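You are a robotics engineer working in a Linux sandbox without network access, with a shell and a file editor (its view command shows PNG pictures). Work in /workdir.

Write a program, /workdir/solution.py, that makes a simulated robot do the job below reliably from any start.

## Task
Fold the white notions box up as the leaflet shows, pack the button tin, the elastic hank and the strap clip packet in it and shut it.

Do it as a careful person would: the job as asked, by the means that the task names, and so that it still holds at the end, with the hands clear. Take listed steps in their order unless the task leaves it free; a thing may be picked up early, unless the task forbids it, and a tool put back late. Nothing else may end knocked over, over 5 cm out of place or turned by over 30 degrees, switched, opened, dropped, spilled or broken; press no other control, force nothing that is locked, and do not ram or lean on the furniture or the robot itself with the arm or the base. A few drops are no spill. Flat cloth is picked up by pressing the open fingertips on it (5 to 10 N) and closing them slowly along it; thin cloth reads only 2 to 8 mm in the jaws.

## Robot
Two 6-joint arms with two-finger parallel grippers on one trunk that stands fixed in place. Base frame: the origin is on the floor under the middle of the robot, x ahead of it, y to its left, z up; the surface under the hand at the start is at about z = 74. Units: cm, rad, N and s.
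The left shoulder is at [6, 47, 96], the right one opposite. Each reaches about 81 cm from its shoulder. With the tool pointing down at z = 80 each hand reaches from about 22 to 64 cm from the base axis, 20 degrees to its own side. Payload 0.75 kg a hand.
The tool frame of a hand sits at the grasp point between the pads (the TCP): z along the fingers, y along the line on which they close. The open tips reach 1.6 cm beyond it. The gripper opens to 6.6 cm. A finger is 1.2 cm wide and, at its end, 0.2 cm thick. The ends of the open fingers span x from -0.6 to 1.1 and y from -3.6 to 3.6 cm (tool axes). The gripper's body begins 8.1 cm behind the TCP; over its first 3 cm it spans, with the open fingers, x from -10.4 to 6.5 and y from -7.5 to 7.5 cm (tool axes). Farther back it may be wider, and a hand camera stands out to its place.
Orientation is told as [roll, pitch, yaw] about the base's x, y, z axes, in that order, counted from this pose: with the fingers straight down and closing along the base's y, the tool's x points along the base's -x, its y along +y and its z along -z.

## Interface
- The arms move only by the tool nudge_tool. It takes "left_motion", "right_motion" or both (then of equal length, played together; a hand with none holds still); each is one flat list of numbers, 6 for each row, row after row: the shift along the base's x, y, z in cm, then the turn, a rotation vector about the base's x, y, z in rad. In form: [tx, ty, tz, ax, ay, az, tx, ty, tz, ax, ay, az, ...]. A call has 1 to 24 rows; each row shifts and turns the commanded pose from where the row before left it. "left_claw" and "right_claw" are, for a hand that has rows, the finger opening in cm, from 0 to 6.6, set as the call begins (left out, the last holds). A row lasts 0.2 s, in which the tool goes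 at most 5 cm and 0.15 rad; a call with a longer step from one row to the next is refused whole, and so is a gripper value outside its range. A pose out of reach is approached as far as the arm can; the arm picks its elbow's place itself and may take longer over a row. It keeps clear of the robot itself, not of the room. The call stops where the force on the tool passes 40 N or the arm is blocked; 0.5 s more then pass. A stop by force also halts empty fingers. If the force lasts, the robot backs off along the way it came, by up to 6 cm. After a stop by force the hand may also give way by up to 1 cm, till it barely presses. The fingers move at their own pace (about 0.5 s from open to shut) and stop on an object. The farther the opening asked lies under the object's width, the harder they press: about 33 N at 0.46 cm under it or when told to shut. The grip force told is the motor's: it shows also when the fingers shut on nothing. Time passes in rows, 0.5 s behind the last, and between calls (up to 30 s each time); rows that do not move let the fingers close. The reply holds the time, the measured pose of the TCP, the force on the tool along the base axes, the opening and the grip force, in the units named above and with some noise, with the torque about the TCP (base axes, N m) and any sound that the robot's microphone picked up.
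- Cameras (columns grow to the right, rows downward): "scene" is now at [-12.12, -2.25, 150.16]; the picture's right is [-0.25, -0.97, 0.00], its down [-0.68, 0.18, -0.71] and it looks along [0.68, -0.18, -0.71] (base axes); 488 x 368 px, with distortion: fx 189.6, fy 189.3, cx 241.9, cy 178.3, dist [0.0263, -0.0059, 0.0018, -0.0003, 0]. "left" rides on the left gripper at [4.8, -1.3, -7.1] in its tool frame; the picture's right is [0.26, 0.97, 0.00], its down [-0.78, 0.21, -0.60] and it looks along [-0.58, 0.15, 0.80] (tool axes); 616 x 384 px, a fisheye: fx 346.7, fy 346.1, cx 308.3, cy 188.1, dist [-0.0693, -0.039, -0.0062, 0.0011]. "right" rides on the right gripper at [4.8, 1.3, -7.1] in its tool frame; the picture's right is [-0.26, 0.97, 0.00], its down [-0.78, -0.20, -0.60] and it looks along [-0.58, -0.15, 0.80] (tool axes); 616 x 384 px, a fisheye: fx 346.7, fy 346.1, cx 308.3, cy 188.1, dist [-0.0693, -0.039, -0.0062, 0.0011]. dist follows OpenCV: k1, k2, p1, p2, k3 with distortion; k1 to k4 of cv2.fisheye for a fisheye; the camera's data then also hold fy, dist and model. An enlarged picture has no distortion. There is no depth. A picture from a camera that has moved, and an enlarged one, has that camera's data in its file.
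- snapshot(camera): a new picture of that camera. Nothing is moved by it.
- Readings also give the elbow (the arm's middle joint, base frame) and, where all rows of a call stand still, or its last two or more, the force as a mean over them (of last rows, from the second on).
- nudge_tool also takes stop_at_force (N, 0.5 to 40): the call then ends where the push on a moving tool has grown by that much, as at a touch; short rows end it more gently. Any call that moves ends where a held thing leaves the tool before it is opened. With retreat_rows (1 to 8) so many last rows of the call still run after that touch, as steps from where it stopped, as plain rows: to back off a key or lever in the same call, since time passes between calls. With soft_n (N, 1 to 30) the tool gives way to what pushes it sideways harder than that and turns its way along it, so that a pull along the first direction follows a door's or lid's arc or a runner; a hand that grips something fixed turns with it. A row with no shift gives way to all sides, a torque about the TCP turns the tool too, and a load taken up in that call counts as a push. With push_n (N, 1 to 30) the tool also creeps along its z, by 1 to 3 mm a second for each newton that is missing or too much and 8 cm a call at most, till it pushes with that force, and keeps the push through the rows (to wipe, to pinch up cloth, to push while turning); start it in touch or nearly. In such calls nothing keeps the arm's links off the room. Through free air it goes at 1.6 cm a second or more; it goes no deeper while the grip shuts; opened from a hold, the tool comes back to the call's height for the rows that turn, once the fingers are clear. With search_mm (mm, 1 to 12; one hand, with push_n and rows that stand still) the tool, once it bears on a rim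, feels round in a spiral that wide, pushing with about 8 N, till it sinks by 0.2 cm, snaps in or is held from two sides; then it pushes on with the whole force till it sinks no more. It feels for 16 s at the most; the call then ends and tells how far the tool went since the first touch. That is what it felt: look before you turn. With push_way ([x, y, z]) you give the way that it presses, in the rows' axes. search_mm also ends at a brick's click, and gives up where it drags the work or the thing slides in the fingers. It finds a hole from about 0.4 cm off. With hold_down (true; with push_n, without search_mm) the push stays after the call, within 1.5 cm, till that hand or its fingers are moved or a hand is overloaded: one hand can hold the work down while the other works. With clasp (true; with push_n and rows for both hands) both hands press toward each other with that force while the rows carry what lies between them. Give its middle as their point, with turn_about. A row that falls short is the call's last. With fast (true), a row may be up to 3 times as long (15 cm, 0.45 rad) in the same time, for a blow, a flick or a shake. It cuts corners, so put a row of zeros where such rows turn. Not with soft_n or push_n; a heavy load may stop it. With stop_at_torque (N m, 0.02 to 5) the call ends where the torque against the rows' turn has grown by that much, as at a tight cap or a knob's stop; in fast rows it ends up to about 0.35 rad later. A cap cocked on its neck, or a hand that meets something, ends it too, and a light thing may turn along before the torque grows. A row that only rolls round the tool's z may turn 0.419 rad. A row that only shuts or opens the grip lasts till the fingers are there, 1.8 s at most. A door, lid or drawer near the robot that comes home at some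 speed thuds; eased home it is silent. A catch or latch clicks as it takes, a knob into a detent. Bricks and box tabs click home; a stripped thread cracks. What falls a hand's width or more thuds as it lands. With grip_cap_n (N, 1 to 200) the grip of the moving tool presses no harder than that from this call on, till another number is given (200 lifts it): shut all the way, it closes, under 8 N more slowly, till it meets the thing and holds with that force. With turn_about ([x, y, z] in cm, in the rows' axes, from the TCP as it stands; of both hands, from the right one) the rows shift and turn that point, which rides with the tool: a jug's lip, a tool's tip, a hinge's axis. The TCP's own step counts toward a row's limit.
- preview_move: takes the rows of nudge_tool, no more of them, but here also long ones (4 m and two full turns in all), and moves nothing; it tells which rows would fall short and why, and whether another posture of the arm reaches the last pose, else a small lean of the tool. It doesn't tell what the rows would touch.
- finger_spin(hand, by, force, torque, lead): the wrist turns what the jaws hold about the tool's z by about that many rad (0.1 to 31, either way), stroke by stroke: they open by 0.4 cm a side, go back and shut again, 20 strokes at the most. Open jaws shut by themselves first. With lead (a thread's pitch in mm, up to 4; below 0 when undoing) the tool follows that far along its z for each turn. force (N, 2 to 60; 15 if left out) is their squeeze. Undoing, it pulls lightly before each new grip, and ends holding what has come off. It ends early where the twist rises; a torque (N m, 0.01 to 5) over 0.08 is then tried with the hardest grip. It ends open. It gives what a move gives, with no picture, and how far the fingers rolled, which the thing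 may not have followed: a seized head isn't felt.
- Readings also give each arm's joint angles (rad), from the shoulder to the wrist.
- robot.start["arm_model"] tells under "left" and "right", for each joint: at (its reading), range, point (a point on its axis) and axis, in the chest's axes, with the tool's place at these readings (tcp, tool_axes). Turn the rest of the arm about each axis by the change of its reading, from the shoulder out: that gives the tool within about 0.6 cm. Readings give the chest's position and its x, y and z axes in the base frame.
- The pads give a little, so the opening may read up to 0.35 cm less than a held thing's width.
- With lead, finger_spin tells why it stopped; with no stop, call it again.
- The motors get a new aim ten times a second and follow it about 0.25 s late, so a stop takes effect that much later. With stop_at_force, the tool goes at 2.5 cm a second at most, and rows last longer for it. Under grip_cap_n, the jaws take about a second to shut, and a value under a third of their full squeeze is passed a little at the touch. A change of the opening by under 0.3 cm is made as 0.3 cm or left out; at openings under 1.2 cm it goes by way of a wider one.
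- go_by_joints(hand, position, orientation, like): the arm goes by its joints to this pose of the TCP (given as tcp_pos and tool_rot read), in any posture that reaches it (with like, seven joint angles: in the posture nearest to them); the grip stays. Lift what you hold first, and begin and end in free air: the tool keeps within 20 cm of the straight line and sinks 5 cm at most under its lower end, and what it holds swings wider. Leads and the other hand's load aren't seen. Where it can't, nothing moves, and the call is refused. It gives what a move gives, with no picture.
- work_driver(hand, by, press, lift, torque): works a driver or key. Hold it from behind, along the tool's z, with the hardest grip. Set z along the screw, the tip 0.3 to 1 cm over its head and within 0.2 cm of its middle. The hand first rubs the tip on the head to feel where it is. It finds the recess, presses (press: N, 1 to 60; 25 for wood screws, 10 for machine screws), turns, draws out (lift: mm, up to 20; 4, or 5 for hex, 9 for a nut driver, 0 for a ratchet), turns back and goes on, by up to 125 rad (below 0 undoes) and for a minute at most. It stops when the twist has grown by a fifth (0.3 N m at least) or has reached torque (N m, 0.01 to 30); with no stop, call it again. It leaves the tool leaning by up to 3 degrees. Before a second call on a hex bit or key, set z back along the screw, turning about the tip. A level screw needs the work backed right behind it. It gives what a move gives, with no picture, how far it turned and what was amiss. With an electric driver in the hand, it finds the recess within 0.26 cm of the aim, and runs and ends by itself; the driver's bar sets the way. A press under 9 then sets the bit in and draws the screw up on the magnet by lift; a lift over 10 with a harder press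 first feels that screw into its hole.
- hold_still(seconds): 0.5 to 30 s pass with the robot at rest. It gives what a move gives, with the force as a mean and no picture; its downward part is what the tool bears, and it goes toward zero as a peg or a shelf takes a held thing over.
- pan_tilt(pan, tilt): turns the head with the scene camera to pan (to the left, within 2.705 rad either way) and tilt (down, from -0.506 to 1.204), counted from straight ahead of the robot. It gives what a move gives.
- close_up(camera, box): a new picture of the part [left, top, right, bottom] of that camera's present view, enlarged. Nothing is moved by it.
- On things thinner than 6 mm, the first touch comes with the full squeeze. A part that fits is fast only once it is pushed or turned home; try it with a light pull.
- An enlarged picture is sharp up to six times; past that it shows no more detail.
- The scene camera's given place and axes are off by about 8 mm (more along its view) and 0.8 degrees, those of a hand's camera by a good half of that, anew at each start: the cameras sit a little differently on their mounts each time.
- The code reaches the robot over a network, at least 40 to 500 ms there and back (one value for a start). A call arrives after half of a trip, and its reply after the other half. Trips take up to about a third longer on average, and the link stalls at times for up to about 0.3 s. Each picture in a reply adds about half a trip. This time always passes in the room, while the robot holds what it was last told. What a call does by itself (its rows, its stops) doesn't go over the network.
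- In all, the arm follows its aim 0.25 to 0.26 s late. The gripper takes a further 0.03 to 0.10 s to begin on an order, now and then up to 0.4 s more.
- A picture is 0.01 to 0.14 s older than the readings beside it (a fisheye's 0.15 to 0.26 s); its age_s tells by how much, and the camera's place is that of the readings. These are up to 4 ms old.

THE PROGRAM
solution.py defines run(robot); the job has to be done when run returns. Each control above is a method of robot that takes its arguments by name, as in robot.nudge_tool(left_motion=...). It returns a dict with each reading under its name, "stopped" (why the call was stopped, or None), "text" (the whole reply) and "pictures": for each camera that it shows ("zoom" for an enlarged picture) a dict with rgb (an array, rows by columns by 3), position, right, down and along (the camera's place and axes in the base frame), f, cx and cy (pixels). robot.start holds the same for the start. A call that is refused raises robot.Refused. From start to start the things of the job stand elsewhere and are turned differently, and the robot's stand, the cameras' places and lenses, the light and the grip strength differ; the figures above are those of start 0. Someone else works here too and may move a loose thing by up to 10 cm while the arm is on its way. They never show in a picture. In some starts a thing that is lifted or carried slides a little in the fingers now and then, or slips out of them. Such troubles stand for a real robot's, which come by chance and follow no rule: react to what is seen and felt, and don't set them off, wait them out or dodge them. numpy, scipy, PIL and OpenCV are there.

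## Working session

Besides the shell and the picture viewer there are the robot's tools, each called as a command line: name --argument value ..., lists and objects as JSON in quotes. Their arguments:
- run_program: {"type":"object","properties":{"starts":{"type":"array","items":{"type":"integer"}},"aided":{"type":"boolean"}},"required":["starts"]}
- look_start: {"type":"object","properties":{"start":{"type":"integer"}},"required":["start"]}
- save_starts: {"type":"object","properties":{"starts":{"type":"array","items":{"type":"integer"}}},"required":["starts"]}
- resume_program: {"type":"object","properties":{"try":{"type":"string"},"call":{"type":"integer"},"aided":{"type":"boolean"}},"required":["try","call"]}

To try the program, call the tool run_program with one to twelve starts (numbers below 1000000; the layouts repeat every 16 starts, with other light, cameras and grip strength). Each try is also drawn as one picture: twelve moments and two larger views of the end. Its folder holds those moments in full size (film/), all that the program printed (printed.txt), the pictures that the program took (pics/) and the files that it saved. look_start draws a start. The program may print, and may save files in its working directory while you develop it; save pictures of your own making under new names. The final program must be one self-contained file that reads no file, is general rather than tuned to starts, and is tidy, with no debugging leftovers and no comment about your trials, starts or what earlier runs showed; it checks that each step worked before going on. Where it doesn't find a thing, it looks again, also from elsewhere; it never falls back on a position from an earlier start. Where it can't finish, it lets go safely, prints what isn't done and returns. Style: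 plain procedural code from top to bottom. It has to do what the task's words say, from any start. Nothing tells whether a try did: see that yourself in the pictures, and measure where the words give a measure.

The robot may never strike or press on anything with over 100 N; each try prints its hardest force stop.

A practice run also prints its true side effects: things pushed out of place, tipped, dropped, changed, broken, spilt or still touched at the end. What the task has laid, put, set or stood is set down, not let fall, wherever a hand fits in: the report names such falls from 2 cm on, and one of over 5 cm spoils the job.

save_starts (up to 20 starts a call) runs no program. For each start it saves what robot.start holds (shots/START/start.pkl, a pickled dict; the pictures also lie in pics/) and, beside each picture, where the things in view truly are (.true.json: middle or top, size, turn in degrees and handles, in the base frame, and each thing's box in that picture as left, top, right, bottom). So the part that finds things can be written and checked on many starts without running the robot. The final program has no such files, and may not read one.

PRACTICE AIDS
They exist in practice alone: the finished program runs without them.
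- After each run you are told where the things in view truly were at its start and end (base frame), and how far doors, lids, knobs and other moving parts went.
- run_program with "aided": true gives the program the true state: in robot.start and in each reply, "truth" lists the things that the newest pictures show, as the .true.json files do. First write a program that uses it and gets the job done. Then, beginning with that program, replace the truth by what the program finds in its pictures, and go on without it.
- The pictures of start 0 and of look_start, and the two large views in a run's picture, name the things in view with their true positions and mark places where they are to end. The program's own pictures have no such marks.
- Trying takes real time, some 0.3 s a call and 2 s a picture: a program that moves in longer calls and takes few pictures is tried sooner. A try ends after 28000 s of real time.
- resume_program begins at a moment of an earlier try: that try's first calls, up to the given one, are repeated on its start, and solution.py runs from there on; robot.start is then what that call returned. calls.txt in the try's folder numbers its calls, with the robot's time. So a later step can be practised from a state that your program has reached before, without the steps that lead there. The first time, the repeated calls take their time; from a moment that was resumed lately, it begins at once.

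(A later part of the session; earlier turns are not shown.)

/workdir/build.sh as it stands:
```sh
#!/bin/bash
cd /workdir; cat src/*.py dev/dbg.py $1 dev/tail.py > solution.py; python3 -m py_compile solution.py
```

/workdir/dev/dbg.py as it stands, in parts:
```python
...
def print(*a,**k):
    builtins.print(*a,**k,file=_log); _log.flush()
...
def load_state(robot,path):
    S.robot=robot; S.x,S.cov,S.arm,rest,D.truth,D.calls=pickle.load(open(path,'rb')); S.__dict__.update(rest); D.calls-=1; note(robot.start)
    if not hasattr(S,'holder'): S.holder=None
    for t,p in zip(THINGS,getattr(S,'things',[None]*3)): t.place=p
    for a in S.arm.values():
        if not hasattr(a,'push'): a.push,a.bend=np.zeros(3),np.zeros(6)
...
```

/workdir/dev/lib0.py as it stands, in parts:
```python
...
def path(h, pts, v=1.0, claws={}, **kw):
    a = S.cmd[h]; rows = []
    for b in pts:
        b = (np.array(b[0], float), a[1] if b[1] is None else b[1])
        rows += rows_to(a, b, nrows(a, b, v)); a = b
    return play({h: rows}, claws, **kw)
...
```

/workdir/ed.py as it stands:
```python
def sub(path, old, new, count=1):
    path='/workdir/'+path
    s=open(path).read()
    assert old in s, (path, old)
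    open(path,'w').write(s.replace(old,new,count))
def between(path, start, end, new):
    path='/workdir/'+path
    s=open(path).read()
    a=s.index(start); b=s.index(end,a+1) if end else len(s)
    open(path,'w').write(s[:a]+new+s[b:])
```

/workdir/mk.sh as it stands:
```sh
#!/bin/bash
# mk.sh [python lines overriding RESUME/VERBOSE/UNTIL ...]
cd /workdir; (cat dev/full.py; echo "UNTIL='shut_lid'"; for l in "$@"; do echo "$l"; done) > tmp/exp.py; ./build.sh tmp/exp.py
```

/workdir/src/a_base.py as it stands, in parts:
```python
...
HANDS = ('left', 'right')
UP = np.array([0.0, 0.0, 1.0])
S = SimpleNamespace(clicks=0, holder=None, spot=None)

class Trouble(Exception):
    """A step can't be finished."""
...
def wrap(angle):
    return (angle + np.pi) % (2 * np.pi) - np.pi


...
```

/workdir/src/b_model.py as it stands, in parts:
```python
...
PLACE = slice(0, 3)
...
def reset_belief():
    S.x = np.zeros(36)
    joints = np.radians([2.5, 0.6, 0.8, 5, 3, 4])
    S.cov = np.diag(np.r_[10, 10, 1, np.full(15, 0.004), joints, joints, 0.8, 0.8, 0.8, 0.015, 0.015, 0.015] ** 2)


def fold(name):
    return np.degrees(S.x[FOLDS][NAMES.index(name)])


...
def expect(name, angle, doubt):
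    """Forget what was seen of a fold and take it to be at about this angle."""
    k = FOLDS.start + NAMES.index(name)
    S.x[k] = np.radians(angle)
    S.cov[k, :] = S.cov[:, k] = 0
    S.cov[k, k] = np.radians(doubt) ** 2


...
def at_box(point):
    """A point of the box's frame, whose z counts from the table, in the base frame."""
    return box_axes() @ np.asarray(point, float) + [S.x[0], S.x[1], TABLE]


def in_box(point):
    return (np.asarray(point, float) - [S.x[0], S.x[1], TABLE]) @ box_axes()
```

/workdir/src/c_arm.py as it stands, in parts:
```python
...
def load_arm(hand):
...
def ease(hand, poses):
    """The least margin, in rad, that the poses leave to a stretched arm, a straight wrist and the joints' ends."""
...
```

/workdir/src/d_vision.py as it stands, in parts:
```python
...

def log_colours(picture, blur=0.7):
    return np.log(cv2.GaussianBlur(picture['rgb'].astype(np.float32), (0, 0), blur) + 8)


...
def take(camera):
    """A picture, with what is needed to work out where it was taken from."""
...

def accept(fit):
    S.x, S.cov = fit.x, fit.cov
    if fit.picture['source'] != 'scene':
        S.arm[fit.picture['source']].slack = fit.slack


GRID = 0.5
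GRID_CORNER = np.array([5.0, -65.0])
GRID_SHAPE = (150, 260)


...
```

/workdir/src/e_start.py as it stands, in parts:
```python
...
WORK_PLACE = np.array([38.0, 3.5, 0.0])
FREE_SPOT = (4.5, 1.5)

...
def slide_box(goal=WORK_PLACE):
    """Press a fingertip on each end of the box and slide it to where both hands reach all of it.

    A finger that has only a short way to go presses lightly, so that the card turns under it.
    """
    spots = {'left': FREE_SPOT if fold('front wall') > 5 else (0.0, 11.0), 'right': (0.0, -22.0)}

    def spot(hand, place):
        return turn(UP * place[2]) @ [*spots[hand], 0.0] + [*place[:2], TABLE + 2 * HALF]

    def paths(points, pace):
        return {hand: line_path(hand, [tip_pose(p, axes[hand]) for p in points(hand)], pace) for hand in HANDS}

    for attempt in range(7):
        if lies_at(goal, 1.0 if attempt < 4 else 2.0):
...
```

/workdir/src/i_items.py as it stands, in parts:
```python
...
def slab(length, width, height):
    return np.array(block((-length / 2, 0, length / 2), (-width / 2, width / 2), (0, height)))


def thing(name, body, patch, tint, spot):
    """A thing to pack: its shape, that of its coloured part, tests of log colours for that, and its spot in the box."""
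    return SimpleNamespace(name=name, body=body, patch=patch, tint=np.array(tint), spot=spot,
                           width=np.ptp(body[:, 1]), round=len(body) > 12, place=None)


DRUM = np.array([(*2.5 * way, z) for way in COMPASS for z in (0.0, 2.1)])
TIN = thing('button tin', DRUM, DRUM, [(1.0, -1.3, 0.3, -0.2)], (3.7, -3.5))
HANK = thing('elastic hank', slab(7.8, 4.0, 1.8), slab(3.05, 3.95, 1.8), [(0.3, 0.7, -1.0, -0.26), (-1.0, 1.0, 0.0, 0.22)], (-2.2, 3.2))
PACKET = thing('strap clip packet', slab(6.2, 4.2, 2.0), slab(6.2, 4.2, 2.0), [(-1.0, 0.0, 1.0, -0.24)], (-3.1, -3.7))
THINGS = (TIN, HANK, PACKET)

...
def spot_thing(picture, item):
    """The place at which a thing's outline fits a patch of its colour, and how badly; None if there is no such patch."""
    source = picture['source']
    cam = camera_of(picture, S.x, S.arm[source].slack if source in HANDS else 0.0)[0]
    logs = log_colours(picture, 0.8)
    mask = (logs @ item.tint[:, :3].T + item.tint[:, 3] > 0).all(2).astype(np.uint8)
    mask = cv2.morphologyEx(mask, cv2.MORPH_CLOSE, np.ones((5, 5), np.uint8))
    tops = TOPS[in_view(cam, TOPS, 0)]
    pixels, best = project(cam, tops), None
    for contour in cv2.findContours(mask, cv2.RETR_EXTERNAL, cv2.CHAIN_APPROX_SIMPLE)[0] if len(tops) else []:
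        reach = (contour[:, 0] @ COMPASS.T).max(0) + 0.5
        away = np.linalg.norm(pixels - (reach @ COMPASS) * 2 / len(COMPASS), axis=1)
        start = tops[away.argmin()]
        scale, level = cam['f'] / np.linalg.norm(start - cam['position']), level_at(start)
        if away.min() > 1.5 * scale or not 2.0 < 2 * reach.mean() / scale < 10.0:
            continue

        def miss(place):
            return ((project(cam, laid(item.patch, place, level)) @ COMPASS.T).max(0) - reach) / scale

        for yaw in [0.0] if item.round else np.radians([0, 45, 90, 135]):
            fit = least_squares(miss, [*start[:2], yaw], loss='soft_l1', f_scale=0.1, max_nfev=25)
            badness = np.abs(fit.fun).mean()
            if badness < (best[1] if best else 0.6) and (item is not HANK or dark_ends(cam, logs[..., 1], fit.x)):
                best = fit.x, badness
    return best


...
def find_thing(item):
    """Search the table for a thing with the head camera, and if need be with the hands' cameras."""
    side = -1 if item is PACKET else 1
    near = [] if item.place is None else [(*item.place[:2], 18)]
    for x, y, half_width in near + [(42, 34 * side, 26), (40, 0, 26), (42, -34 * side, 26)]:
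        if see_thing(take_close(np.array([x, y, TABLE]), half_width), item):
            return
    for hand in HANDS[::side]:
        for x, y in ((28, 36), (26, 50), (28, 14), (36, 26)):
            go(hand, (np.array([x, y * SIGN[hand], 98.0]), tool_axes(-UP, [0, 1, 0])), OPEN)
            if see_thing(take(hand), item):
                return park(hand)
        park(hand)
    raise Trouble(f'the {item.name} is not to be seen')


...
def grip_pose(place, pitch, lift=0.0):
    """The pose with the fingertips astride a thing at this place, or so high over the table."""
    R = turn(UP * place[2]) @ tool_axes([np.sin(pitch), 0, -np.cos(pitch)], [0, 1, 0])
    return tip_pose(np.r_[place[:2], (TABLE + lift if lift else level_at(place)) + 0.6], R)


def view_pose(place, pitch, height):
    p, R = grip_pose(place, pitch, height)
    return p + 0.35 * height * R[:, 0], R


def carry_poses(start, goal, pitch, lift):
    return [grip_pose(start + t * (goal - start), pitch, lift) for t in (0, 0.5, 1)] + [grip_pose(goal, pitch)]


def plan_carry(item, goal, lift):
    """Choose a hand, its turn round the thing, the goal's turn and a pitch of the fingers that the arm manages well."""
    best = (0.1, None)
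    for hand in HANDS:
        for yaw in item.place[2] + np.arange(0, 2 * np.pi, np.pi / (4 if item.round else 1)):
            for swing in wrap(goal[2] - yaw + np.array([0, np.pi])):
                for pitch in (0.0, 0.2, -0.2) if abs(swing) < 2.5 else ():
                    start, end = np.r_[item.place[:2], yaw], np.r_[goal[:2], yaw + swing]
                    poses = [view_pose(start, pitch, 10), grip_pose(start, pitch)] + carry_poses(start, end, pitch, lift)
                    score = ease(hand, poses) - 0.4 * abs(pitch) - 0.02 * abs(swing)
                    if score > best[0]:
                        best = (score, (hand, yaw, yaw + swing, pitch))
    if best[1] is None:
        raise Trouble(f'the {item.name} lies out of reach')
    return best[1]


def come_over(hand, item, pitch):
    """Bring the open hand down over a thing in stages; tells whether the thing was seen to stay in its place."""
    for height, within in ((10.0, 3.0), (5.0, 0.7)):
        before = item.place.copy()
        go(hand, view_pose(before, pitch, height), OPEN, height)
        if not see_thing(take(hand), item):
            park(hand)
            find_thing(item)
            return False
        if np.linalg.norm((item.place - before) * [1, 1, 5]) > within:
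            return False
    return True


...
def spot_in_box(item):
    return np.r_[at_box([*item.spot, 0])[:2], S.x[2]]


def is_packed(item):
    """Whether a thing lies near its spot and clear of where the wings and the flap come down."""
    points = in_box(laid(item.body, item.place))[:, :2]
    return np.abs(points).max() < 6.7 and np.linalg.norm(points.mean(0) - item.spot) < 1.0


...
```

```bash
cd /workdir; cat ed.py; cat > tmp/edit.py <<'EOF'
from ed import *
sub('src/a_base.py',"S = SimpleNamespace(clicks=0, holder=None, spot=None)","S = SimpleNamespace(clicks=0, holder=None, spot=None, white={})")
sub('src/d_vision.py','''def accept(fit):
    S.x, S.cov = fit.x, fit.cov
    if fit.picture['source'] != 'scene':
        S.arm[fit.picture['source']].slack = fit.slack
''','''def accept(fit):
    """Believe a fit. A camera's first fit also tells, by the card's colour, what white looks like to it."""
    S.x, S.cov, source = fit.x, fit.cov, fit.picture['source']
    if source in HANDS:
        S.arm[source].slack = fit.slack
    if source not in S.white:
        light = np.moveaxis(cv2.dilate(fit.picture['rgb'], np.ones((5, 5))), 2, 0)
        card = np.median([map_coordinates(c, fit.at[fit.good].T[::-1], order=0) for c in light], axis=1)
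        S.white[source] = card / card[1]
''')
sub('src/d_vision.py','''def log_colours(picture, blur=0.7):
    return np.log(cv2.GaussianBlur(picture['rgb'].astype(np.float32), (0, 0), blur) + 8)
''','''def log_colours(picture, white=1.0):
    return np.log(cv2.GaussianBlur((picture['rgb'] / white).astype(np.float32), (0, 0), 0.7) + 8)
''')
sub('src/i_items.py',"logs = log_colours(picture, 0.8)","logs = log_colours(picture, S.white[source])")
between('src/i_items.py',"TIN = thing(","THINGS = (",'''TIN = thing('button tin', DRUM, DRUM, [(1.0, -1.7, 0.7, -0.16)], (-3.0, 2.9, 0.0))
HANK = thing('elastic hank', slab(7.8, 4.0, 1.8), slab(3.05, 3.95, 1.8), [(0.0, 1.0, -1.0, -0.2), (-1.0, 1.4, -0.4, 0.0)],
             (3.6, 1.5, np.pi / 2))
PACKET = thing('strap clip packet', slab(6.2, 4.2, 2.0), slab(6.2, 4.2, 2.0), [(-1.0, 0.0, 1.0, -0.45)], (-2.7, -3.6, 0.0))
''')
between('src/i_items.py',"def carry_poses(","def come_over(",'''def carry_poses(start, goal, pitch, lift):
    """The poses of a carry, which is as high as the lift only where the walls are, and of setting down."""
    places = np.linspace(start, goal, int(np.linalg.norm((goal - start)[:2]) / 2) + 2)
    away = [np.abs(in_box([*place[:2], 0])[:2]).max() for place in places]
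    heights = np.interp(away, [13.5, 16.0], [lift, min(lift, 4.6)])
    return [grip_pose(place, pitch, height) for place, height in zip(places, heights)] + [grip_pose(goal, pitch)]


def plan_carry(item, goal, lift):
    """Choose a hand, its turn round the thing, the goal's turn and a pitch of the fingers that the arm manages well."""
    plans = []
    for hand in HANDS:
        for yaw in item.place[2] + np.arange(0, 2 * np.pi, np.pi / (4 if item.round else 1)):
            for swing in wrap(goal[2] - yaw + np.arange(0, 2 * np.pi, np.pi / (2 if item.round else 1))):
                for pitch in (0.0, 0.2, -0.2, 0.35, -0.35) if abs(swing) < (0.8 if item.round else 2.8) else ():
                    start, end = np.r_[item.place[:2], yaw], np.r_[goal[:2], yaw + swing]
                    way = [grip_pose(place, pitch, lift) for place in np.linspace(start, end, 4)]
                    margin = ease(hand, [view_pose(start, pitch, 10), grip_pose(start, pitch), *way, view_pose(end, pitch, 10)])
                    if margin > 0.03:
                        plans.append((margin - 0.4 * abs(pitch) - 0.02 * abs(swing), hand, yaw, yaw + swing, pitch))
    if not plans:
        raise Trouble(f'the {item.name} lies out of reach')
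    return max(plans)[1:]


''')
sub('src/i_items.py',"return np.r_[at_box([*item.spot, 0])[:2], S.x[2]]","return np.r_[at_box([*item.spot[:2], 0])[:2], S.x[2] + item.spot[2]]")
sub('src/i_items.py',"points.mean(0) - item.spot)","points.mean(0) - item.spot[:2])")
sub('src/i_items.py',"        take(hand)\n        item.place[:2]","        item.place[:2]")
sub('src/e_start.py',"FREE_SPOT = (4.5, 1.5)","FREE_SPOT = (4.0, -5.5)")
sub('src/e_start.py',"    spots = {'left': FREE_SPOT if fold('front wall') > 5 else (0.0, 11.0), 'right': (0.0, -22.0)}\n",
"    on_floor = FREE_SPOT if is_packed(HANK) else (4.0, 1.5)\n    spots = {'left': on_floor if fold('front wall') > 5 else (0.0, 11.0), 'right': (0.0, -22.0)}\n")
sub('dev/dbg.py',"    if not hasattr(S,'holder'): S.holder=None\n","    if not hasattr(S,'holder'): S.holder=None\n    if not S.white: S.white={k:np.exp([v[0],0,v[1]]) for k,v in pickle.load(open('/workdir/tmp/white.pkl','rb'))[path.rsplit('/',1)[0]].items()}\n")
EOF
python3 tmp/edit.py 2>&1 || PYTHONPATH=. python3 tmp/edit.py; grep -n "log_colours" src/*.py
cat > dev/reach.py <<'EOF'
import sys; sys.path.insert(0,'/workdir/dev')
from lib import *
import json,time
st=pickle.load(open('/workdir/shots/0/start.pkl','rb'))
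S.robot=SimpleNamespace(start=st); S.reading=st; reset_belief(); S.arm={h:load_arm(h) for h in HANDS}
S.x[PLACE]=WORK_PLACE
for n in ('far side','near side','front wall'): expect(n,90,1)
rng=np.random.default_rng(1)
P={t.name:[] for t in THINGS}
for k in range(16):
    for f in glob.glob(f'/workdir/shots/{k}/**/*.true.json',recursive=True):
        j=json.load(open(f)); j=j if isinstance(j,list) else j.get('things',j)
        for t in j:
            if t['name'] in P and not any(np.allclose(t['centre'][:2],p) for p in P[t['name']]): P[t['name']].append(t['centre'][:2])
for item in THINGS:
    bad=[];n=0;t0=time.time();pitches=[]
    for c in P[item.name]:
        for r in range(4):
            a=rng.uniform(0,7); item.place=np.r_[np.array(c)+(10 if r else 0)*np.array([np.cos(a),np.sin(a)]),rng.uniform(0,np.pi)]
            S.x[PLACE]=WORK_PLACE+rng.uniform(-1,1,3)*[1,1,.05]
            n+=1
            try: p=plan_carry(item,spot_in_box(item),5.8); pitches.append((p[0][0],p[3]))
            except Trouble: bad.append(item.place.round(1))
    from collections import Counter
    print(item.name,n,f'{(time.time()-t0)/n:.1f}s',Counter(pitches),'bad',bad)
EOF
python3 dev/reach.py
```

```text
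def sub(path, old, new, count=1):
    path='/workdir/'+path
    s=open(path).read()
    assert old in s, (path, old)
    open(path,'w').write(s.replace(old,new,count))
def between(path, start, end, new):
    path='/workdir/'+path
    s=open(path).read()
    a=s.index(start); b=s.index(end,a+1) if end else len(s)
    open(path,'w').write(s[:a]+new+s[b:])
src/d_vision.py:60:def log_colours(picture, white=1.0):
src/d_vision.py:66:    red, _, blue = np.moveaxis(log_colours(picture), 2, 0)
src/d_vision.py:113:    image = log_colours(picture).mean(2)
src/i_items.py:48:    logs = log_colours(picture, S.white[source])
button tin 64 1.2s Counter({('l', 0.0): 43, ('l', -0.2): 20, ('l', 0.2): 1}) bad []
elastic hank 64 0.6s Counter({('l', 0.2): 32, ('l', 0.0): 16, ('l', -0.2): 13, ('l', 0.35): 2, ('l', -0.35): 1}) bad []
strap clip packet 64 0.6s Counter({('r', 0.0): 35, ('r', 0.2): 17, ('r', -0.2): 12}) bad []
```

```bash
cd /workdir; ./mk.sh; python3 -c "import ast;ast.parse(open('solution.py').read())"
```

```text
(no output)
```

run_program --starts '[13,5,15,16,17,19,20,22,24,25,26,30]' --aided true

```text
start 13: the program ran to its end; ended at 1238 s after 666 calls; force stops 11, the hardest at 40 N; side effects: none; picture: runs/087_start13/film.png
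truly, at the start (base frame, cm): white notions box middle [45.8, -7.4, 74.1], turned 168.0 degrees; button tin middle [37.2, 25.0, 75.0], turned -90.0 degrees; white notions box inside top [45.8, -7.5, 74.3], turned 168.0 degrees; elastic hank middle [51.2, 21.0, 74.9], turned -116.0 degrees; strap clip packet middle [44.4, -49.0, 75.0], turned -87.0 degrees; white notions box back wall middle [43.6, -18.0, 74.1], turned to -0.0 degrees (shut 90.0, open 0.0); white notions box right back ear middle [33.5, -15.8, 74.1], turned to 0.0 degrees (shut 90.0, open 0.0); white notions box lid middle [41.5, -28.1, 74.1], turned to 0.0 degrees (shut 90.0, open 0.0); white notions box right lid wing middle [32.3, -26.4, 74.1], turned to 0.0 degrees (shut 90.0, open 0.0); white notions box left back ear middle [53.7, -20.0, 74.1], turned to 0.0 degrees (shut 90.0, open 0.0); white notions box right side middle [35.7, -5.3, 74.1], turned to 0.0 degrees (shut 90.0, open 0.0); white notions box left lid wing middle [50.6, -30.3, 74.1], turned to 0.0 degrees (shut 90.0, open 0.0); white notions box lid flap middle [39.5, -37.7, 74.1], turned to 0.0 degrees (shut 90.0, open 0.0); white notions box left side middle [55.9, -9.5, 74.1], turned to 0.0 degrees (shut 90.0, open 0.0); white notions box right front ear middle [38.0, 5.5, 74.1], turned to -0.0 degrees (shut 90.0, open 0.0); white notions box front wall middle [48.0, 3.2, 74.1], turned to -0.0 degrees (shut 90.0, open 0.0)
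truly, at the end (base frame, cm): white notions box middle [39.5, 3.5, 74.1], turned 171.0 degrees; button tin middle [37.1, 7.5, 75.3], turned -105.0 degrees; white notions box inside top [39.5, 3.4, 74.3], turned 171.0 degrees; elastic hank middle [43.2, 4.7, 75.2], turned -100.0 degrees; white notions box right front ear middle [35.5, 12.7, 76.3], turned to 89.5 degrees (shut 90.0, open 0.0); white notions box wall top middle [40.9, 11.8, 78.5], turned to 82.9 degrees (shut 90.0, open 0.0); white notions box front wall middle [40.9, 12.1, 76.3], turned to 89.4 degrees (shut 90.0, open 0.0); white notions box inner wall middle [40.8, 11.4, 76.4], turned to 96.1 degrees (shut 90.0, open 0.0); white notions box lid flap middle [40.7, 11.0, 76.4], turned to 85.5 degrees (shut 90.0, open 0.0); white notions box left front ear middle [46.2, 10.9, 76.3], turned to 89.5 degrees (shut 90.0, open 0.0); white notions box right side middle [31.4, 4.9, 76.3], turned to 89.5 degrees (shut 90.0, open 0.0); white notions box right lid wing middle [31.8, 4.3, 76.6], turned to 90.3 degrees (shut 90.0, open 0.0); white notions box back wall middle [38.1, -5.1, 76.3], turned to 87.2 degrees (shut 90.0, open 0.0); white notions box right back ear middle [32.5, -3.8, 76.3], turned to 89.3 degrees (shut 90.0, open 0.0); white notions box lid middle [39.4, 2.8, 78.3], turned to 94.0 degrees (shut 90.0, open 0.0); white notions box left back ear middle [43.8, -5.6, 76.3], turned to 89.3 degrees (shut 90.0, open 0.0)
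truly, parts that move: white notions box back wall turns from 90 (shut) to 0 (open) degrees: -0 at the start, -0.3 to 90.6 on the way, 87.2 at the end; white notions box right back ear turns from 90 (shut) to 0 (open) degrees: 0 at the start, -27.9 to 142.1 on the way, 89.3 at the end; white notions box lid turns from 90 (shut) to 0 (open) degrees: 0 at the start, -0.5 to 94 on the way, 94 at the end; white notions box right lid wing turns from 90 (shut) to 0 (open) degrees: 0 at the start, 0 to 161.6 on the way, 90.3 at the end; white notions box left back ear turns from 90 (shut) to 0 (open) degrees: 0 at the start, -28.3 to 148.5 on the way, 89.3 at the end; white notions box right side turns from 90 (shut) to 0 (open) degrees: 0 at the start, 0 to 146.4 on the way, 89.5 at the end; white notions box left lid wing turns from 90 (shut) to 0 (open) degrees: 0 at the start, 0 to 163.9 on the way, 97.4 at the end; white notions box lid flap turns from 90 (shut) to 0 (open) degrees: 0 at the start, 0 to 120.3 on the way, 85.5 at the end

start 5: the program ran to its end; ended at 1210 s after 578 calls; force stops 1, the hardest at 40 N; side effects: none; picture: runs/087_start5/film.png
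truly, at the start (base frame, cm): white notions box middle [43.3, -1.1, 74.1], turned 147.0 degrees; button tin middle [33.3, 27.3, 75.0], turned -81.0 degrees; white notions box inside top [43.2, -1.3, 74.3], turned 147.0 degrees; elastic hank middle [47.2, 28.3, 74.9], turned -91.0 degrees; strap clip packet middle [45.1, -40.9, 75.0], turned -66.0 degrees; white notions box lid middle [31.9, -18.9, 74.1], turned to 0.0 degrees (shut 90.0, open 0.0); white notions box back wall middle [37.5, -10.2, 74.1], turned to -0.0 degrees (shut 90.0, open 0.0); white notions box right front ear middle [40.6, 13.7, 74.1], turned to -0.0 degrees (shut 90.0, open 0.0); white notions box right side middle [34.6, 4.4, 74.1], turned to 0.0 degrees (shut 90.0, open 0.0); white notions box right lid wing middle [23.9, -14.1, 74.1], turned to 0.0 degrees (shut 90.0, open 0.0); white notions box right back ear middle [28.8, -4.6, 74.1], turned to 0.0 degrees (shut 90.0, open 0.0); white notions box left lid wing middle [39.6, -24.2, 74.1], turned to 0.0 degrees (shut 90.0, open 0.0); white notions box left back ear middle [46.2, -15.7, 74.1], turned to 0.0 degrees (shut 90.0, open 0.0); white notions box lid flap middle [26.6, -27.2, 74.1], turned to 0.0 degrees (shut 90.0, open 0.0); white notions box front wall middle [49.2, 8.0, 74.1], turned to -0.0 degrees (shut 90.0, open 0.0); white notions box wall top middle [50.5, 10.1, 74.1], turned to 0.0 degrees (shut 90.0, open 0.0)
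truly, at the end (base frame, cm): white notions box middle [39.0, 4.4, 74.1], turned 178.0 degrees; button tin middle [35.8, 7.7, 75.3], turned -87.0 degrees; white notions box inside top [39.0, 4.3, 74.3], turned 178.0 degrees; elastic hank middle [42.5, 6.3, 75.2], turned -89.0 degrees; strap clip packet middle [36.1, 0.5, 75.3], turned -3.0 degrees; white notions box wall top middle [39.3, 12.8, 78.5], turned to 80.2 degrees (shut 90.0, open 0.0); white notions box front wall middle [39.3, 13.1, 76.3], turned to 89.4 degrees (shut 90.0, open 0.0); white notions box inner wall middle [39.3, 12.4, 76.4], turned to 98.7 degrees (shut 90.0, open 0.0); white notions box lid flap middle [39.3, 12.0, 76.1], turned to 86.0 degrees (shut 90.0, open 0.0); white notions box right side middle [30.8, 4.8, 76.3], turned to 89.5 degrees (shut 90.0, open 0.0); white notions box right lid wing middle [31.3, 4.4, 76.5], turned to 90.3 degrees (shut 90.0, open 0.0); white notions box lid middle [39.0, 3.8, 78.1], turned to 93.9 degrees (shut 90.0, open 0.0); white notions box right back ear middle [32.9, -3.7, 76.3], turned to 89.4 degrees (shut 90.0, open 0.0); white notions box back wall middle [38.6, -4.3, 76.3], turned to 88.3 degrees (shut 90.0, open 0.0); white notions box left back ear middle [44.4, -4.1, 76.3], turned to 90.9 degrees (shut 90.0, open 0.0); white notions box left lid wing middle [46.4, 3.7, 76.5], turned to 100.2 degrees (shut 90.0, open 0.0)
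truly, parts that move: white notions box lid turns from 90 (shut) to 0 (open) degrees: 0 at the start, -0.3 to 93.9 on the way, 93.9 at the end; white notions box back wall turns from 90 (shut) to 0 (open) degrees: -0 at the start, -0.3 to 90.6 on the way, 88.3 at the end; white notions box right front ear turns from 90 (shut) to 0 (open) degrees: -0 at the start, -66.9 to 140.6 on the way, 89.6 at the end; white notions box right side turns from 90 (shut) to 0 (open) degrees: 0 at the start, 0 to 157 on the way, 89.5 at the end; white notions box right lid wing turns from 90 (shut) to 0 (open) degrees: 0 at the start, 0 to 160.3 on the way, 90.3 at the end; white notions box right back ear turns from 90 (shut) to 0 (open) degrees: 0 at the start, -66.8 to 144.3 on the way, 89.4 at the end; white notions box left lid wing turns from 90 (shut) to 0 (open) degrees: 0 at the start, 0 to 168.5 on the way, 100.2 at the end; white notions box left back ear turns from 90 (shut) to 0 (open) degrees: 0 at the start, -25 to 145 on the way, 90.9 at the end

start 15: the program ran to its end; ended at 1068 s after 494 calls; force stops 1, the hardest at 40 N; side effects: none; picture: runs/087_start15/film.png
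truly, at the start (base frame, cm): white notions box middle [48.8, 3.1, 74.1], turned 179.0 degrees; button tin middle [37.9, 29.2, 75.0], turned -98.0 degrees; white notions box inside top [48.8, 2.9, 74.3], turned 179.0 degrees; elastic hank middle [51.6, 33.7, 74.9], turned -53.0 degrees; strap clip packet middle [45.3, -38.3, 75.0], turned -68.0 degrees; white notions box right back ear middle [38.2, -7.5, 74.1], turned to 0.0 degrees (shut 90.0, open 0.0); white notions box right side middle [38.4, 3.3, 74.1], turned to 0.0 degrees (shut 90.0, open 0.0); white notions box right lid wing middle [38.9, -18.1, 74.1], turned to 0.0 degrees (shut 90.0, open 0.0); white notions box back wall middle [48.5, -7.7, 74.1], turned to -0.0 degrees (shut 90.0, open 0.0); white notions box lid middle [48.3, -18.0, 74.1], turned to 0.0 degrees (shut 90.0, open 0.0); white notions box right front ear middle [38.7, 14.3, 74.1], turned to -0.0 degrees (shut 90.0, open 0.0); white notions box left back ear middle [58.8, -7.9, 74.1], turned to 0.0 degrees (shut 90.0, open 0.0); white notions box lid flap middle [48.1, -27.9, 74.1], turned to 0.0 degrees (shut 90.0, open 0.0); white notions box front wall middle [49.0, 13.9, 74.1], turned to -0.0 degrees (shut 90.0, open 0.0); white notions box left lid wing middle [57.6, -18.5, 74.1], turned to 0.0 degrees (shut 90.0, open 0.0); white notions box left side middle [59.1, 2.8, 74.1], turned to 0.0 degrees (shut 90.0, open 0.0)
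truly, at the end (base frame, cm): white notions box middle [40.1, 3.1, 74.1], turned 170.0 degrees; button tin middle [37.5, 6.9, 75.3], turned -114.0 degrees; white notions box inside top [40.0, 3.0, 74.3], turned 170.0 degrees; elastic hank middle [43.9, 4.2, 75.2], turned -98.0 degrees; strap clip packet middle [36.9, -0.1, 75.3], turned -10.0 degrees; white notions box right front ear middle [36.2, 12.3, 76.3], turned to 89.5 degrees (shut 90.0, open 0.0); white notions box wall top middle [41.6, 11.4, 78.5], turned to 80.9 degrees (shut 90.0, open 0.0); white notions box front wall middle [41.6, 11.7, 76.3], turned to 89.4 degrees (shut 90.0, open 0.0); white notions box inner wall middle [41.5, 11.0, 76.4], turned to 98.1 degrees (shut 90.0, open 0.0); white notions box lid flap middle [41.4, 10.6, 76.1], turned to 88.1 degrees (shut 90.0, open 0.0); white notions box right side middle [32.0, 4.6, 76.3], turned to 89.9 degrees (shut 90.0, open 0.0); white notions box right lid wing middle [32.5, 4.3, 76.5], turned to 90.6 degrees (shut 90.0, open 0.0); white notions box right back ear middle [32.9, -4.0, 76.3], turned to 89.6 degrees (shut 90.0, open 0.0); white notions box back wall middle [38.5, -5.4, 76.3], turned to 90.1 degrees (shut 90.0, open 0.0); white notions box lid middle [40.0, 2.7, 78.1], turned to 92.2 degrees (shut 90.0, open 0.0); white notions box left back ear middle [44.2, -6.1, 76.3], turned to 89.6 degrees (shut 90.0, open 0.0)
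truly, parts that move: white notions box right back ear turns from 90 (shut) to 0 (open) degrees: 0 at the start, -68.1 to 142.4 on the way, 89.6 at the end; white notions box right side turns from 90 (shut) to 0 (open) degrees: 0 at the start, 0 to 157.4 on the way, 89.9 at the end; white notions box right lid wing turns from 90 (shut) to 0 (open) degrees: 0 at the start, 0 to 172 on the way, 90.6 at the end; white notions box back wall turns from 90 (shut) to 0 (open) degrees: -0 at the start, -0.3 to 90.6 on the way, 90.1 at the end; white notions box lid turns from 90 (shut) to 0 (open) degrees: 0 at the start, -0.3 to 92.2 on the way, 92.2 at the end; white notions box right front ear turns from 90 (shut) to 0 (open) degrees: -0 at the start, -68.2 to 140.3 on the way, 89.5 at the end; white notions box left back ear turns from 90 (shut) to 0 (open) degrees: 0 at the start, -25.4 to 147.1 on the way, 89.6 at the end; white notions box lid flap turns from 90 (shut) to 0 (open) degrees: 0 at the start, 0 to 126.1 on the way, 88.1 at the end

start 16: the program ran to its end; ended at 1329 s after 748 calls; force stops 15, the hardest at 40 N; side effects: none; picture: runs/087_start16/film.png
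truly, at the start (base frame, cm): white notions box middle [39.9, 5.2, 74.1], turned 168.0 degrees; button tin middle [29.4, 29.4, 75.0], turned -63.0 degrees; white notions box inside top [39.8, 5.1, 74.3], turned 168.0 degrees; elastic hank middle [39.1, 30.6, 74.9], turned -125.0 degrees; strap clip packet middle [38.7, -38.5, 75.0], turned -89.0 degrees; white notions box inner wall middle [43.2, 20.6, 74.1], turned to 0.0 degrees (shut 90.0, open 0.0); white notions box wall top middle [42.7, 18.2, 74.1], turned to -0.0 degrees (shut 90.0, open 0.0); white notions box right front ear middle [32.1, 18.2, 74.1], turned to -0.0 degrees (shut 90.0, open 0.0); white notions box front wall middle [42.2, 15.8, 74.1], turned to -0.0 degrees (shut 90.0, open 0.0); white notions box left front ear middle [52.3, 13.8, 74.1], turned to -0.0 degrees (shut 90.0, open 0.0); white notions box lid middle [35.4, -15.4, 74.1], turned to 0.0 degrees (shut 90.0, open 0.0); white notions box back wall middle [37.5, -5.4, 74.1], turned to -0.0 degrees (shut 90.0, open 0.0); white notions box right lid wing middle [26.2, -13.7, 74.1], turned to 0.0 degrees (shut 90.0, open 0.0); white notions box right back ear middle [27.5, -3.1, 74.1], turned to 0.0 degrees (shut 90.0, open 0.0); white notions box right side middle [29.8, 7.4, 74.1], turned to 0.0 degrees (shut 90.0, open 0.0); white notions box left lid wing middle [44.4, -17.7, 74.1], turned to 0.0 degrees (shut 90.0, open 0.0)
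truly, at the end (base frame, cm): white notions box middle [38.3, 4.6, 74.1], turned 177.0 degrees; button tin middle [35.6, 7.8, 75.3], turned -73.0 degrees; white notions box inside top [38.3, 4.4, 74.3], turned 177.0 degrees; elastic hank middle [42.0, 6.3, 75.2], turned -90.0 degrees; strap clip packet middle [35.4, 1.0, 75.3], turned -3.0 degrees; white notions box wall top middle [38.8, 12.9, 78.5], turned to 82.8 degrees (shut 90.0, open 0.0); white notions box front wall middle [38.8, 13.3, 76.3], turned to 89.4 degrees (shut 90.0, open 0.0); white notions box inner wall middle [38.7, 12.6, 76.4], turned to 96.2 degrees (shut 90.0, open 0.0); white notions box lid flap middle [38.7, 12.1, 76.6], turned to 86.4 degrees (shut 90.0, open 0.0); white notions box right side middle [30.2, 5.0, 76.3], turned to 90.0 degrees (shut 90.0, open 0.0); white notions box right lid wing middle [30.6, 4.6, 76.8], turned to 89.4 degrees (shut 90.0, open 0.0); white notions box lid middle [38.3, 3.9, 78.4], turned to 93.2 degrees (shut 90.0, open 0.0); white notions box right back ear middle [32.2, -3.5, 76.3], turned to 89.3 degrees (shut 90.0, open 0.0); white notions box back wall middle [37.9, -4.2, 76.3], turned to 87.1 degrees (shut 90.0, open 0.0); blue sample shorts middle [59.9, 49.3, 77.1], its own corners (two of the hem, then the upper outer ends) [[55.8, 45.3, 74.1], [68.5, 48.1, 74.2], [64.9, 53.1, 74.1], [51.4, 54.0, 74.1]], the middle of its top edge [60.3, 60.1, 74.4], 23% lying open; white notions box left lid wing middle [45.7, 3.8, 76.8], turned to 101.0 degrees (shut 90.0, open 0.0)
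truly, parts that move: white notions box inner wall turns from 90 (shut) to 0 (open) degrees: 0 at the start, -0.1 to 110.8 on the way, 96.2 at the end; white notions box wall top turns from 90 (shut) to 0 (open) degrees: -0 at the start, -0 to 97.8 on the way, 82.8 at the end; white notions box right front ear turns from 90 (shut) to 0 (open) degrees: -0 at the start, -73.6 to 142 on the way, 89.5 at the end; white notions box front wall turns from 90 (shut) to 0 (open) degrees: -0 at the start, -0.1 to 90.6 on the way, 89.4 at the end; white notions box left front ear turns from 90 (shut) to 0 (open) degrees: -0 at the start, -31.5 to 144.7 on the way, 89.5 at the end; white notions box lid turns from 90 (shut) to 0 (open) degrees: 0 at the start, -0.4 to 93.2 on the way, 93.2 at the end; white notions box back wall turns from 90 (shut) to 0 (open) degrees: -0 at the start, -0.3 to 90.6 on the way, 87.1 at the end; white notions box right lid wing turns from 90 (shut) to 0 (open) degrees: 0 at the start, 0 to 155 on the way, 89.4 at the end

start 17: the program ran to its end; ended at 1389 s after 773 calls; force stops 2, the hardest at 40 N; side effects: none; picture: runs/087_start17/film.png
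truly, at the start (base frame, cm): white notions box middle [34.7, 0.9, 74.1], turned 163.0 degrees; button tin middle [28.6, 24.9, 75.0], turned -81.0 degrees; white notions box inside top [34.6, 0.7, 74.3], turned 163.0 degrees; elastic hank middle [42.5, 27.0, 74.9], turned -108.0 degrees; strap clip packet middle [39.1, -45.9, 75.0], turned -84.0 degrees; white notions box left back ear middle [41.5, -12.4, 74.1], turned to 0.0 degrees (shut 90.0, open 0.0); white notions box left lid wing middle [37.5, -22.3, 74.1], turned to 0.0 degrees (shut 90.0, open 0.0); white notions box back wall middle [31.6, -9.5, 74.1], turned to -0.0 degrees (shut 90.0, open 0.0); white notions box lid middle [28.6, -19.4, 74.1], turned to 0.0 degrees (shut 90.0, open 0.0); white notions box inner wall middle [39.2, 16.0, 74.1], turned to 0.0 degrees (shut 90.0, open 0.0); white notions box wall top middle [38.5, 13.6, 74.1], turned to -0.0 degrees (shut 90.0, open 0.0); white notions box front wall middle [37.8, 11.3, 74.1], turned to -0.0 degrees (shut 90.0, open 0.0); white notions box right front ear middle [28.0, 14.4, 74.1], turned to -0.0 degrees (shut 90.0, open 0.0); white notions box left side middle [44.6, -2.1, 74.1], turned to 0.0 degrees (shut 90.0, open 0.0); white notions box lid flap middle [25.8, -28.8, 74.1], turned to 0.0 degrees (shut 90.0, open 0.0); white notions box right lid wing middle [19.6, -17.0, 74.1], turned to 0.0 degrees (shut 90.0, open 0.0)
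truly, at the end (base frame, cm): white notions box middle [39.0, 5.1, 74.1], turned 178.0 degrees; button tin middle [35.8, 8.3, 75.3], turned -90.0 degrees; white notions box inside top [39.0, 5.0, 74.3], turned 178.0 degrees; elastic hank middle [42.5, 7.2, 75.2], turned -90.0 degrees; strap clip packet middle [36.4, 1.5, 75.3], turned -2.0 degrees; white notions box wall top middle [39.3, 13.5, 78.5], turned to 83.5 degrees (shut 90.0, open 0.0); white notions box front wall middle [39.3, 13.8, 76.3], turned to 89.3 degrees (shut 90.0, open 0.0); white notions box inner wall middle [39.3, 13.1, 76.4], turned to 95.5 degrees (shut 90.0, open 0.0); white notions box lid flap middle [39.3, 12.7, 76.7], turned to 86.5 degrees (shut 90.0, open 0.0); white notions box right side middle [30.8, 5.5, 76.3], turned to 89.7 degrees (shut 90.0, open 0.0); white notions box right lid wing middle [31.3, 5.0, 76.8], turned to 90.2 degrees (shut 90.0, open 0.0); white notions box lid middle [39.0, 4.4, 78.4], turned to 93.0 degrees (shut 90.0, open 0.0); blue sample shorts middle [60.0, 44.3, 77.1], its own corners (two of the hem, then the upper outer ends) [[55.8, 40.3, 74.1], [68.5, 43.1, 74.2], [65.0, 48.0, 74.1], [51.4, 49.0, 74.1]], the middle of its top edge [60.3, 55.1, 74.4], 23% lying open; white notions box right back ear middle [33.0, -3.0, 76.3], turned to 89.3 degrees (shut 90.0, open 0.0); white notions box back wall middle [38.7, -3.6, 76.3], turned to 87.1 degrees (shut 90.0, open 0.0); white notions box left back ear middle [44.4, -3.4, 76.3], turned to 89.3 degrees (shut 90.0, open 0.0)
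truly, parts that move: white notions box left back ear turns from 90 (shut) to 0 (open) degrees: 0 at the start, -18 to 144.5 on the way, 89.3 at the end; white notions box left lid wing turns from 90 (shut) to 0 (open) degrees: 0 at the start, 0 to 172 on the way, 102.9 at the end; white notions box back wall turns from 90 (shut) to 0 (open) degrees: -0 at the start, -0.6 to 90.6 on the way, 87.1 at the end; white notions box lid turns from 90 (shut) to 0 (open) degrees: 0 at the start, -0.4 to 93 on the way, 93 at the end; white notions box inner wall turns from 90 (shut) to 0 (open) degrees: 0 at the start, 0 to 108.8 on the way, 95.5 at the end; white notions box wall top turns from 90 (shut) to 0 (open) degrees: -0 at the start, -0 to 97.6 on the way, 83.5 at the end; white notions box front wall turns from 90 (shut) to 0 (open) degrees: -0 at the start, -0.1 to 90.6 on the way, 89.3 at the end; white notions box right front ear turns from 90 (shut) to 0 (open) degrees: -0 at the start, -73.5 to 140.8 on the way, 89.5 at the end

start 19: the program ran to its end; ended at 1004 s after 529 calls; force stops 2, the hardest at 44 N; side effects: none; picture: runs/087_start19/film.png
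truly, at the start (base frame, cm): white notions box middle [49.2, 11.4, 74.1], turned 177.0 degrees; button tin middle [38.3, 35.1, 75.0], turned -108.0 degrees; white notions box inside top [49.2, 11.2, 74.3], turned 177.0 degrees; elastic hank middle [54.1, 42.6, 74.9], turned -77.0 degrees; strap clip packet middle [46.3, -27.5, 75.0], turned -84.0 degrees; white notions box right back ear middle [38.4, 1.1, 74.1], turned to 0.0 degrees (shut 90.0, open 0.0); white notions box right lid wing middle [38.8, -9.6, 74.1], turned to 0.0 degrees (shut 90.0, open 0.0); white notions box right side middle [38.9, 11.9, 74.1], turned to 0.0 degrees (shut 90.0, open 0.0); white notions box back wall middle [48.7, 0.5, 74.1], turned to -0.0 degrees (shut 90.0, open 0.0); white notions box lid middle [48.2, -9.7, 74.1], turned to 0.0 degrees (shut 90.0, open 0.0); white notions box lid flap middle [47.7, -19.6, 74.1], turned to 0.0 degrees (shut 90.0, open 0.0); white notions box right front ear middle [39.4, 22.9, 74.1], turned to -0.0 degrees (shut 90.0, open 0.0); white notions box left back ear middle [59.0, 0.1, 74.1], turned to 0.0 degrees (shut 90.0, open 0.0); white notions box left lid wing middle [57.5, -10.5, 74.1], turned to 0.0 degrees (shut 90.0, open 0.0); white notions box inner wall middle [49.9, 27.1, 74.1], turned to 0.0 degrees (shut 90.0, open 0.0); white notions box wall top middle [49.8, 24.7, 74.1], turned to -0.0 degrees (shut 90.0, open 0.0)
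truly, at the end (base frame, cm): white notions box middle [36.9, 4.4, 74.1], turned -179.0 degrees; button tin middle [33.9, 7.6, 75.3], turned -114.0 degrees; white notions box inside top [36.9, 4.3, 74.3], turned -179.0 degrees; elastic hank middle [40.4, 6.4, 75.2], turned -88.0 degrees; strap clip packet middle [34.5, 0.7, 75.3], turned 1.0 degrees; white notions box wall top middle [36.9, 12.8, 78.5], turned to 80.4 degrees (shut 90.0, open 0.0); white notions box front wall middle [36.9, 13.1, 76.3], turned to 89.4 degrees (shut 90.0, open 0.0); white notions box lid flap middle [36.9, 11.9, 77.0], turned to 87.3 degrees (shut 90.0, open 0.0); white notions box inner wall middle [36.9, 12.4, 76.4], turned to 98.5 degrees (shut 90.0, open 0.0); white notions box right lid wing middle [29.2, 3.9, 76.9], turned to 90.0 degrees (shut 90.0, open 0.0); white notions box right side middle [28.8, 4.3, 76.3], turned to 90.0 degrees (shut 90.0, open 0.0); white notions box lid middle [36.9, 3.7, 78.6], turned to 92.0 degrees (shut 90.0, open 0.0); white notions box right back ear middle [31.3, -4.0, 76.3], turned to 89.3 degrees (shut 90.0, open 0.0); white notions box back wall middle [37.0, -4.3, 76.3], turned to 87.0 degrees (shut 90.0, open 0.0); white notions box left lid wing middle [44.5, 4.1, 76.9], turned to 94.1 degrees (shut 90.0, open 0.0); white notions box left side middle [45.1, 4.5, 76.3], turned to 89.3 degrees (shut 90.0, open 0.0)
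truly, parts that move: white notions box right back ear turns from 90 (shut) to 0 (open) degrees: 0 at the start, -70.1 to 142.8 on the way, 89.3 at the end; white notions box right lid wing turns from 90 (shut) to 0 (open) degrees: 0 at the start, 0 to 170.2 on the way, 90 at the end; white notions box right side turns from 90 (shut) to 0 (open) degrees: 0 at the start, -0.1 to 158 on the way, 90 at the end; white notions box back wall turns from 90 (shut) to 0 (open) degrees: -0 at the start, -0.3 to 90.6 on the way, 87 at the end; white notions box lid turns from 90 (shut) to 0 (open) degrees: 0 at the start, -0.4 to 92.2 on the way, 92 at the end; white notions box lid flap turns from 90 (shut) to 0 (open) degrees: 0 at the start, 0 to 132 on the way, 87.3 at the end; white notions box right front ear turns from 90 (shut) to 0 (open) degrees: -0 at the start, -70.1 to 140.8 on the way, 89.6 at the end; white notions box left back ear turns from 90 (shut) to 0 (open) degrees: 0 at the start, -18.7 to 147.5 on the way, 89.3 at the end

start 20: the program ran to its end; ended at 1050 s after 545 calls; force stops 1, the hardest at 40 N; side effects: none; picture: runs/087_start20/film.png
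truly, at the start (base frame, cm): white notions box middle [44.3, 12.3, 74.1], turned -169.0 degrees; button tin middle [37.4, 39.1, 75.0], turned -83.0 degrees; white notions box inside top [44.3, 12.1, 74.3], turned -169.0 degrees; elastic hank middle [49.0, 36.9, 74.9], turned -89.0 degrees; strap clip packet middle [45.6, -27.3, 75.0], turned -119.0 degrees; white notions box inner wall middle [41.3, 27.8, 74.1], turned to 0.0 degrees (shut 90.0, open 0.0); white notions box right back ear middle [36.3, -0.2, 74.1], turned to 0.0 degrees (shut 90.0, open 0.0); white notions box wall top middle [41.8, 25.4, 74.1], turned to -0.0 degrees (shut 90.0, open 0.0); white notions box front wall middle [42.2, 22.9, 74.1], turned to -0.0 degrees (shut 90.0, open 0.0); white notions box right lid wing middle [39.2, -10.5, 74.1], turned to 0.0 degrees (shut 90.0, open 0.0); white notions box left front ear middle [52.3, 25.1, 74.1], turned to -0.0 degrees (shut 90.0, open 0.0); white notions box back wall middle [46.4, 1.7, 74.1], turned to -0.0 degrees (shut 90.0, open 0.0); white notions box right side middle [34.2, 10.3, 74.1], turned to 0.0 degrees (shut 90.0, open 0.0); white notions box lid middle [48.3, -8.4, 74.1], turned to 0.0 degrees (shut 90.0, open 0.0); white notions box right front ear middle [32.1, 21.2, 74.1], turned to -0.0 degrees (shut 90.0, open 0.0); white notions box left side middle [54.4, 14.3, 74.1], turned to 0.0 degrees (shut 90.0, open 0.0)
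truly, at the end (base frame, cm): white notions box middle [38.8, 4.0, 74.1], turned 176.0 degrees; button tin middle [35.9, 7.3, 75.3], turned -80.0 degrees; white notions box inside top [38.8, 3.9, 74.3], turned 176.0 degrees; elastic hank middle [42.6, 5.9, 75.2], turned -90.0 degrees; strap clip packet middle [35.8, 0.7, 75.3], turned 177.0 degrees; white notions box wall top middle [39.3, 12.4, 78.5], turned to 83.7 degrees (shut 90.0, open 0.0); white notions box front wall middle [39.3, 12.7, 76.3], turned to 89.3 degrees (shut 90.0, open 0.0); white notions box inner wall middle [39.3, 12.0, 76.4], turned to 95.3 degrees (shut 90.0, open 0.0); white notions box lid flap middle [39.3, 11.5, 76.7], turned to 86.3 degrees (shut 90.0, open 0.0); white notions box right side middle [30.7, 4.5, 76.3], turned to 89.9 degrees (shut 90.0, open 0.0); white notions box right lid wing middle [31.1, 4.1, 76.8], turned to 90.0 degrees (shut 90.0, open 0.0); white notions box lid middle [38.8, 3.3, 78.4], turned to 93.2 degrees (shut 90.0, open 0.0); white notions box right back ear middle [32.6, -3.9, 76.3], turned to 89.3 degrees (shut 90.0, open 0.0); white notions box back wall middle [38.3, -4.7, 76.3], turned to 87.1 degrees (shut 90.0, open 0.0); white notions box left back ear middle [44.0, -4.6, 76.3], turned to 89.3 degrees (shut 90.0, open 0.0); white notions box left lid wing middle [46.3, 3.1, 76.8], turned to 96.2 degrees (shut 90.0, open 0.0)
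truly, parts that move: white notions box inner wall turns from 90 (shut) to 0 (open) degrees: 0 at the start, -0.1 to 110.6 on the way, 95.3 at the end; white notions box right back ear turns from 90 (shut) to 0 (open) degrees: 0 at the start, -58.8 to 145.8 on the way, 89.3 at the end; white notions box wall top turns from 90 (shut) to 0 (open) degrees: -0 at the start, -0 to 97.6 on the way, 83.7 at the end; white notions box front wall turns from 90 (shut) to 0 (open) degrees: -0 at the start, -0.1 to 90.6 on the way, 89.3 at the end; white notions box right lid wing turns from 90 (shut) to 0 (open) degrees: 0 at the start, 0 to 160 on the way, 90 at the end; white notions box left front ear turns from 90 (shut) to 0 (open) degrees: -0 at the start, -38.2 to 145.3 on the way, 89.5 at the end; white notions box back wall turns from 90 (shut) to 0 (open) degrees: -0 at the start, -0.3 to 90.6 on the way, 87.1 at the end; white notions box right side turns from 90 (shut) to 0 (open) degrees: 0 at the start, 0 to 154.5 on the way, 89.9 at the end

start 22: the program ran to its end; ended at 1285 s after 606 calls; force stops 0; side effects: none; picture: runs/087_start22/film.png
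truly, at the start (base frame, cm): white notions box middle [40.2, 2.2, 74.1], turned 156.0 degrees; button tin middle [32.4, 25.8, 75.0], turned -103.0 degrees; white notions box inside top [40.1, 2.0, 74.3], turned 156.0 degrees; elastic hank middle [46.3, 29.0, 74.9], turned -68.0 degrees; strap clip packet middle [41.5, -39.6, 75.0], turned -101.0 degrees; white notions box lid middle [31.6, -17.1, 74.1], turned to 0.0 degrees (shut 90.0, open 0.0); white notions box back wall middle [35.8, -7.7, 74.1], turned to -0.0 degrees (shut 90.0, open 0.0); white notions box right lid wing middle [23.0, -13.6, 74.1], turned to 0.0 degrees (shut 90.0, open 0.0); white notions box left lid wing middle [40.1, -21.2, 74.1], turned to 0.0 degrees (shut 90.0, open 0.0); white notions box right back ear middle [26.4, -3.5, 74.1], turned to 0.0 degrees (shut 90.0, open 0.0); white notions box left back ear middle [45.2, -11.8, 74.1], turned to 0.0 degrees (shut 90.0, open 0.0); white notions box right front ear middle [35.2, 16.5, 74.1], turned to -0.0 degrees (shut 90.0, open 0.0); white notions box lid flap middle [27.6, -26.1, 74.1], turned to 0.0 degrees (shut 90.0, open 0.0); white notions box inner wall middle [46.6, 16.6, 74.1], turned to 0.0 degrees (shut 90.0, open 0.0); white notions box wall top middle [45.6, 14.4, 74.1], turned to -0.0 degrees (shut 90.0, open 0.0); white notions box front wall middle [44.6, 12.1, 74.1], turned to -0.0 degrees (shut 90.0, open 0.0)
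truly, at the end (base frame, cm): white notions box middle [39.3, 4.5, 74.1], turned 174.0 degrees; button tin middle [36.5, 7.8, 75.3], turned -116.0 degrees; white notions box inside top [39.3, 4.3, 74.3], turned 174.0 degrees; elastic hank middle [43.0, 6.0, 75.2], turned -94.0 degrees; strap clip packet middle [36.2, 0.9, 75.3], turned 174.0 degrees; white notions box wall top middle [40.1, 12.8, 78.5], turned to 81.4 degrees (shut 90.0, open 0.0); white notions box front wall middle [40.2, 13.1, 76.3], turned to 89.4 degrees (shut 90.0, open 0.0); white notions box inner wall middle [40.1, 12.4, 76.4], turned to 97.5 degrees (shut 90.0, open 0.0); white notions box lid flap middle [40.1, 12.1, 76.1], turned to 88.5 degrees (shut 90.0, open 0.0); white notions box right side middle [31.1, 5.3, 76.3], turned to 89.3 degrees (shut 90.0, open 0.0); white notions box right lid wing middle [31.6, 5.0, 76.5], turned to 89.5 degrees (shut 90.0, open 0.0); white notions box lid middle [39.2, 4.0, 78.1], turned to 91.8 degrees (shut 90.0, open 0.0); white notions box right back ear middle [32.7, -3.2, 76.3], turned to 89.8 degrees (shut 90.0, open 0.0); white notions box back wall middle [38.4, -4.1, 76.3], turned to 90.4 degrees (shut 90.0, open 0.0); white notions box left back ear middle [44.1, -4.4, 76.3], turned to 89.8 degrees (shut 90.0, open 0.0); white notions box left lid wing middle [46.7, 3.4, 76.5], turned to 98.6 degrees (shut 90.0, open 0.0)
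truly, parts that move: white notions box lid turns from 90 (shut) to 0 (open) degrees: 0 at the start, -0.4 to 91.8 on the way, 91.8 at the end; white notions box back wall turns from 90 (shut) to 0 (open) degrees: -0 at the start, -0.3 to 90.6 on the way, 90.4 at the end; white notions box right lid wing turns from 90 (shut) to 0 (open) degrees: 0 at the start, 0 to 155.2 on the way, 89.5 at the end; white notions box left lid wing turns from 90 (shut) to 0 (open) degrees: 0 at the start, 0 to 165.4 on the way, 98.6 at the end; white notions box right back ear turns from 90 (shut) to 0 (open) degrees: 0 at the start, -11.6 to 142.8 on the way, 89.8 at the end; white notions box left back ear turns from 90 (shut) to 0 (open) degrees: 0 at the start, -25.8 to 149.1 on the way, 89.8 at the end; white notions box right front ear turns from 90 (shut) to 0 (open) degrees: -0 at the start, -11.6 to 140.8 on the way, 89.5 at the end; white notions box lid flap turns from 90 (shut) to 0 (open) degrees: 0 at the start, 0 to 125.1 on the way, 88.5 at the end

start 24: the program ran to its end; ended at 488 s after 313 calls; force stops 27, the hardest at 51 N; side effects: none; picture: runs/087_start24/film.png
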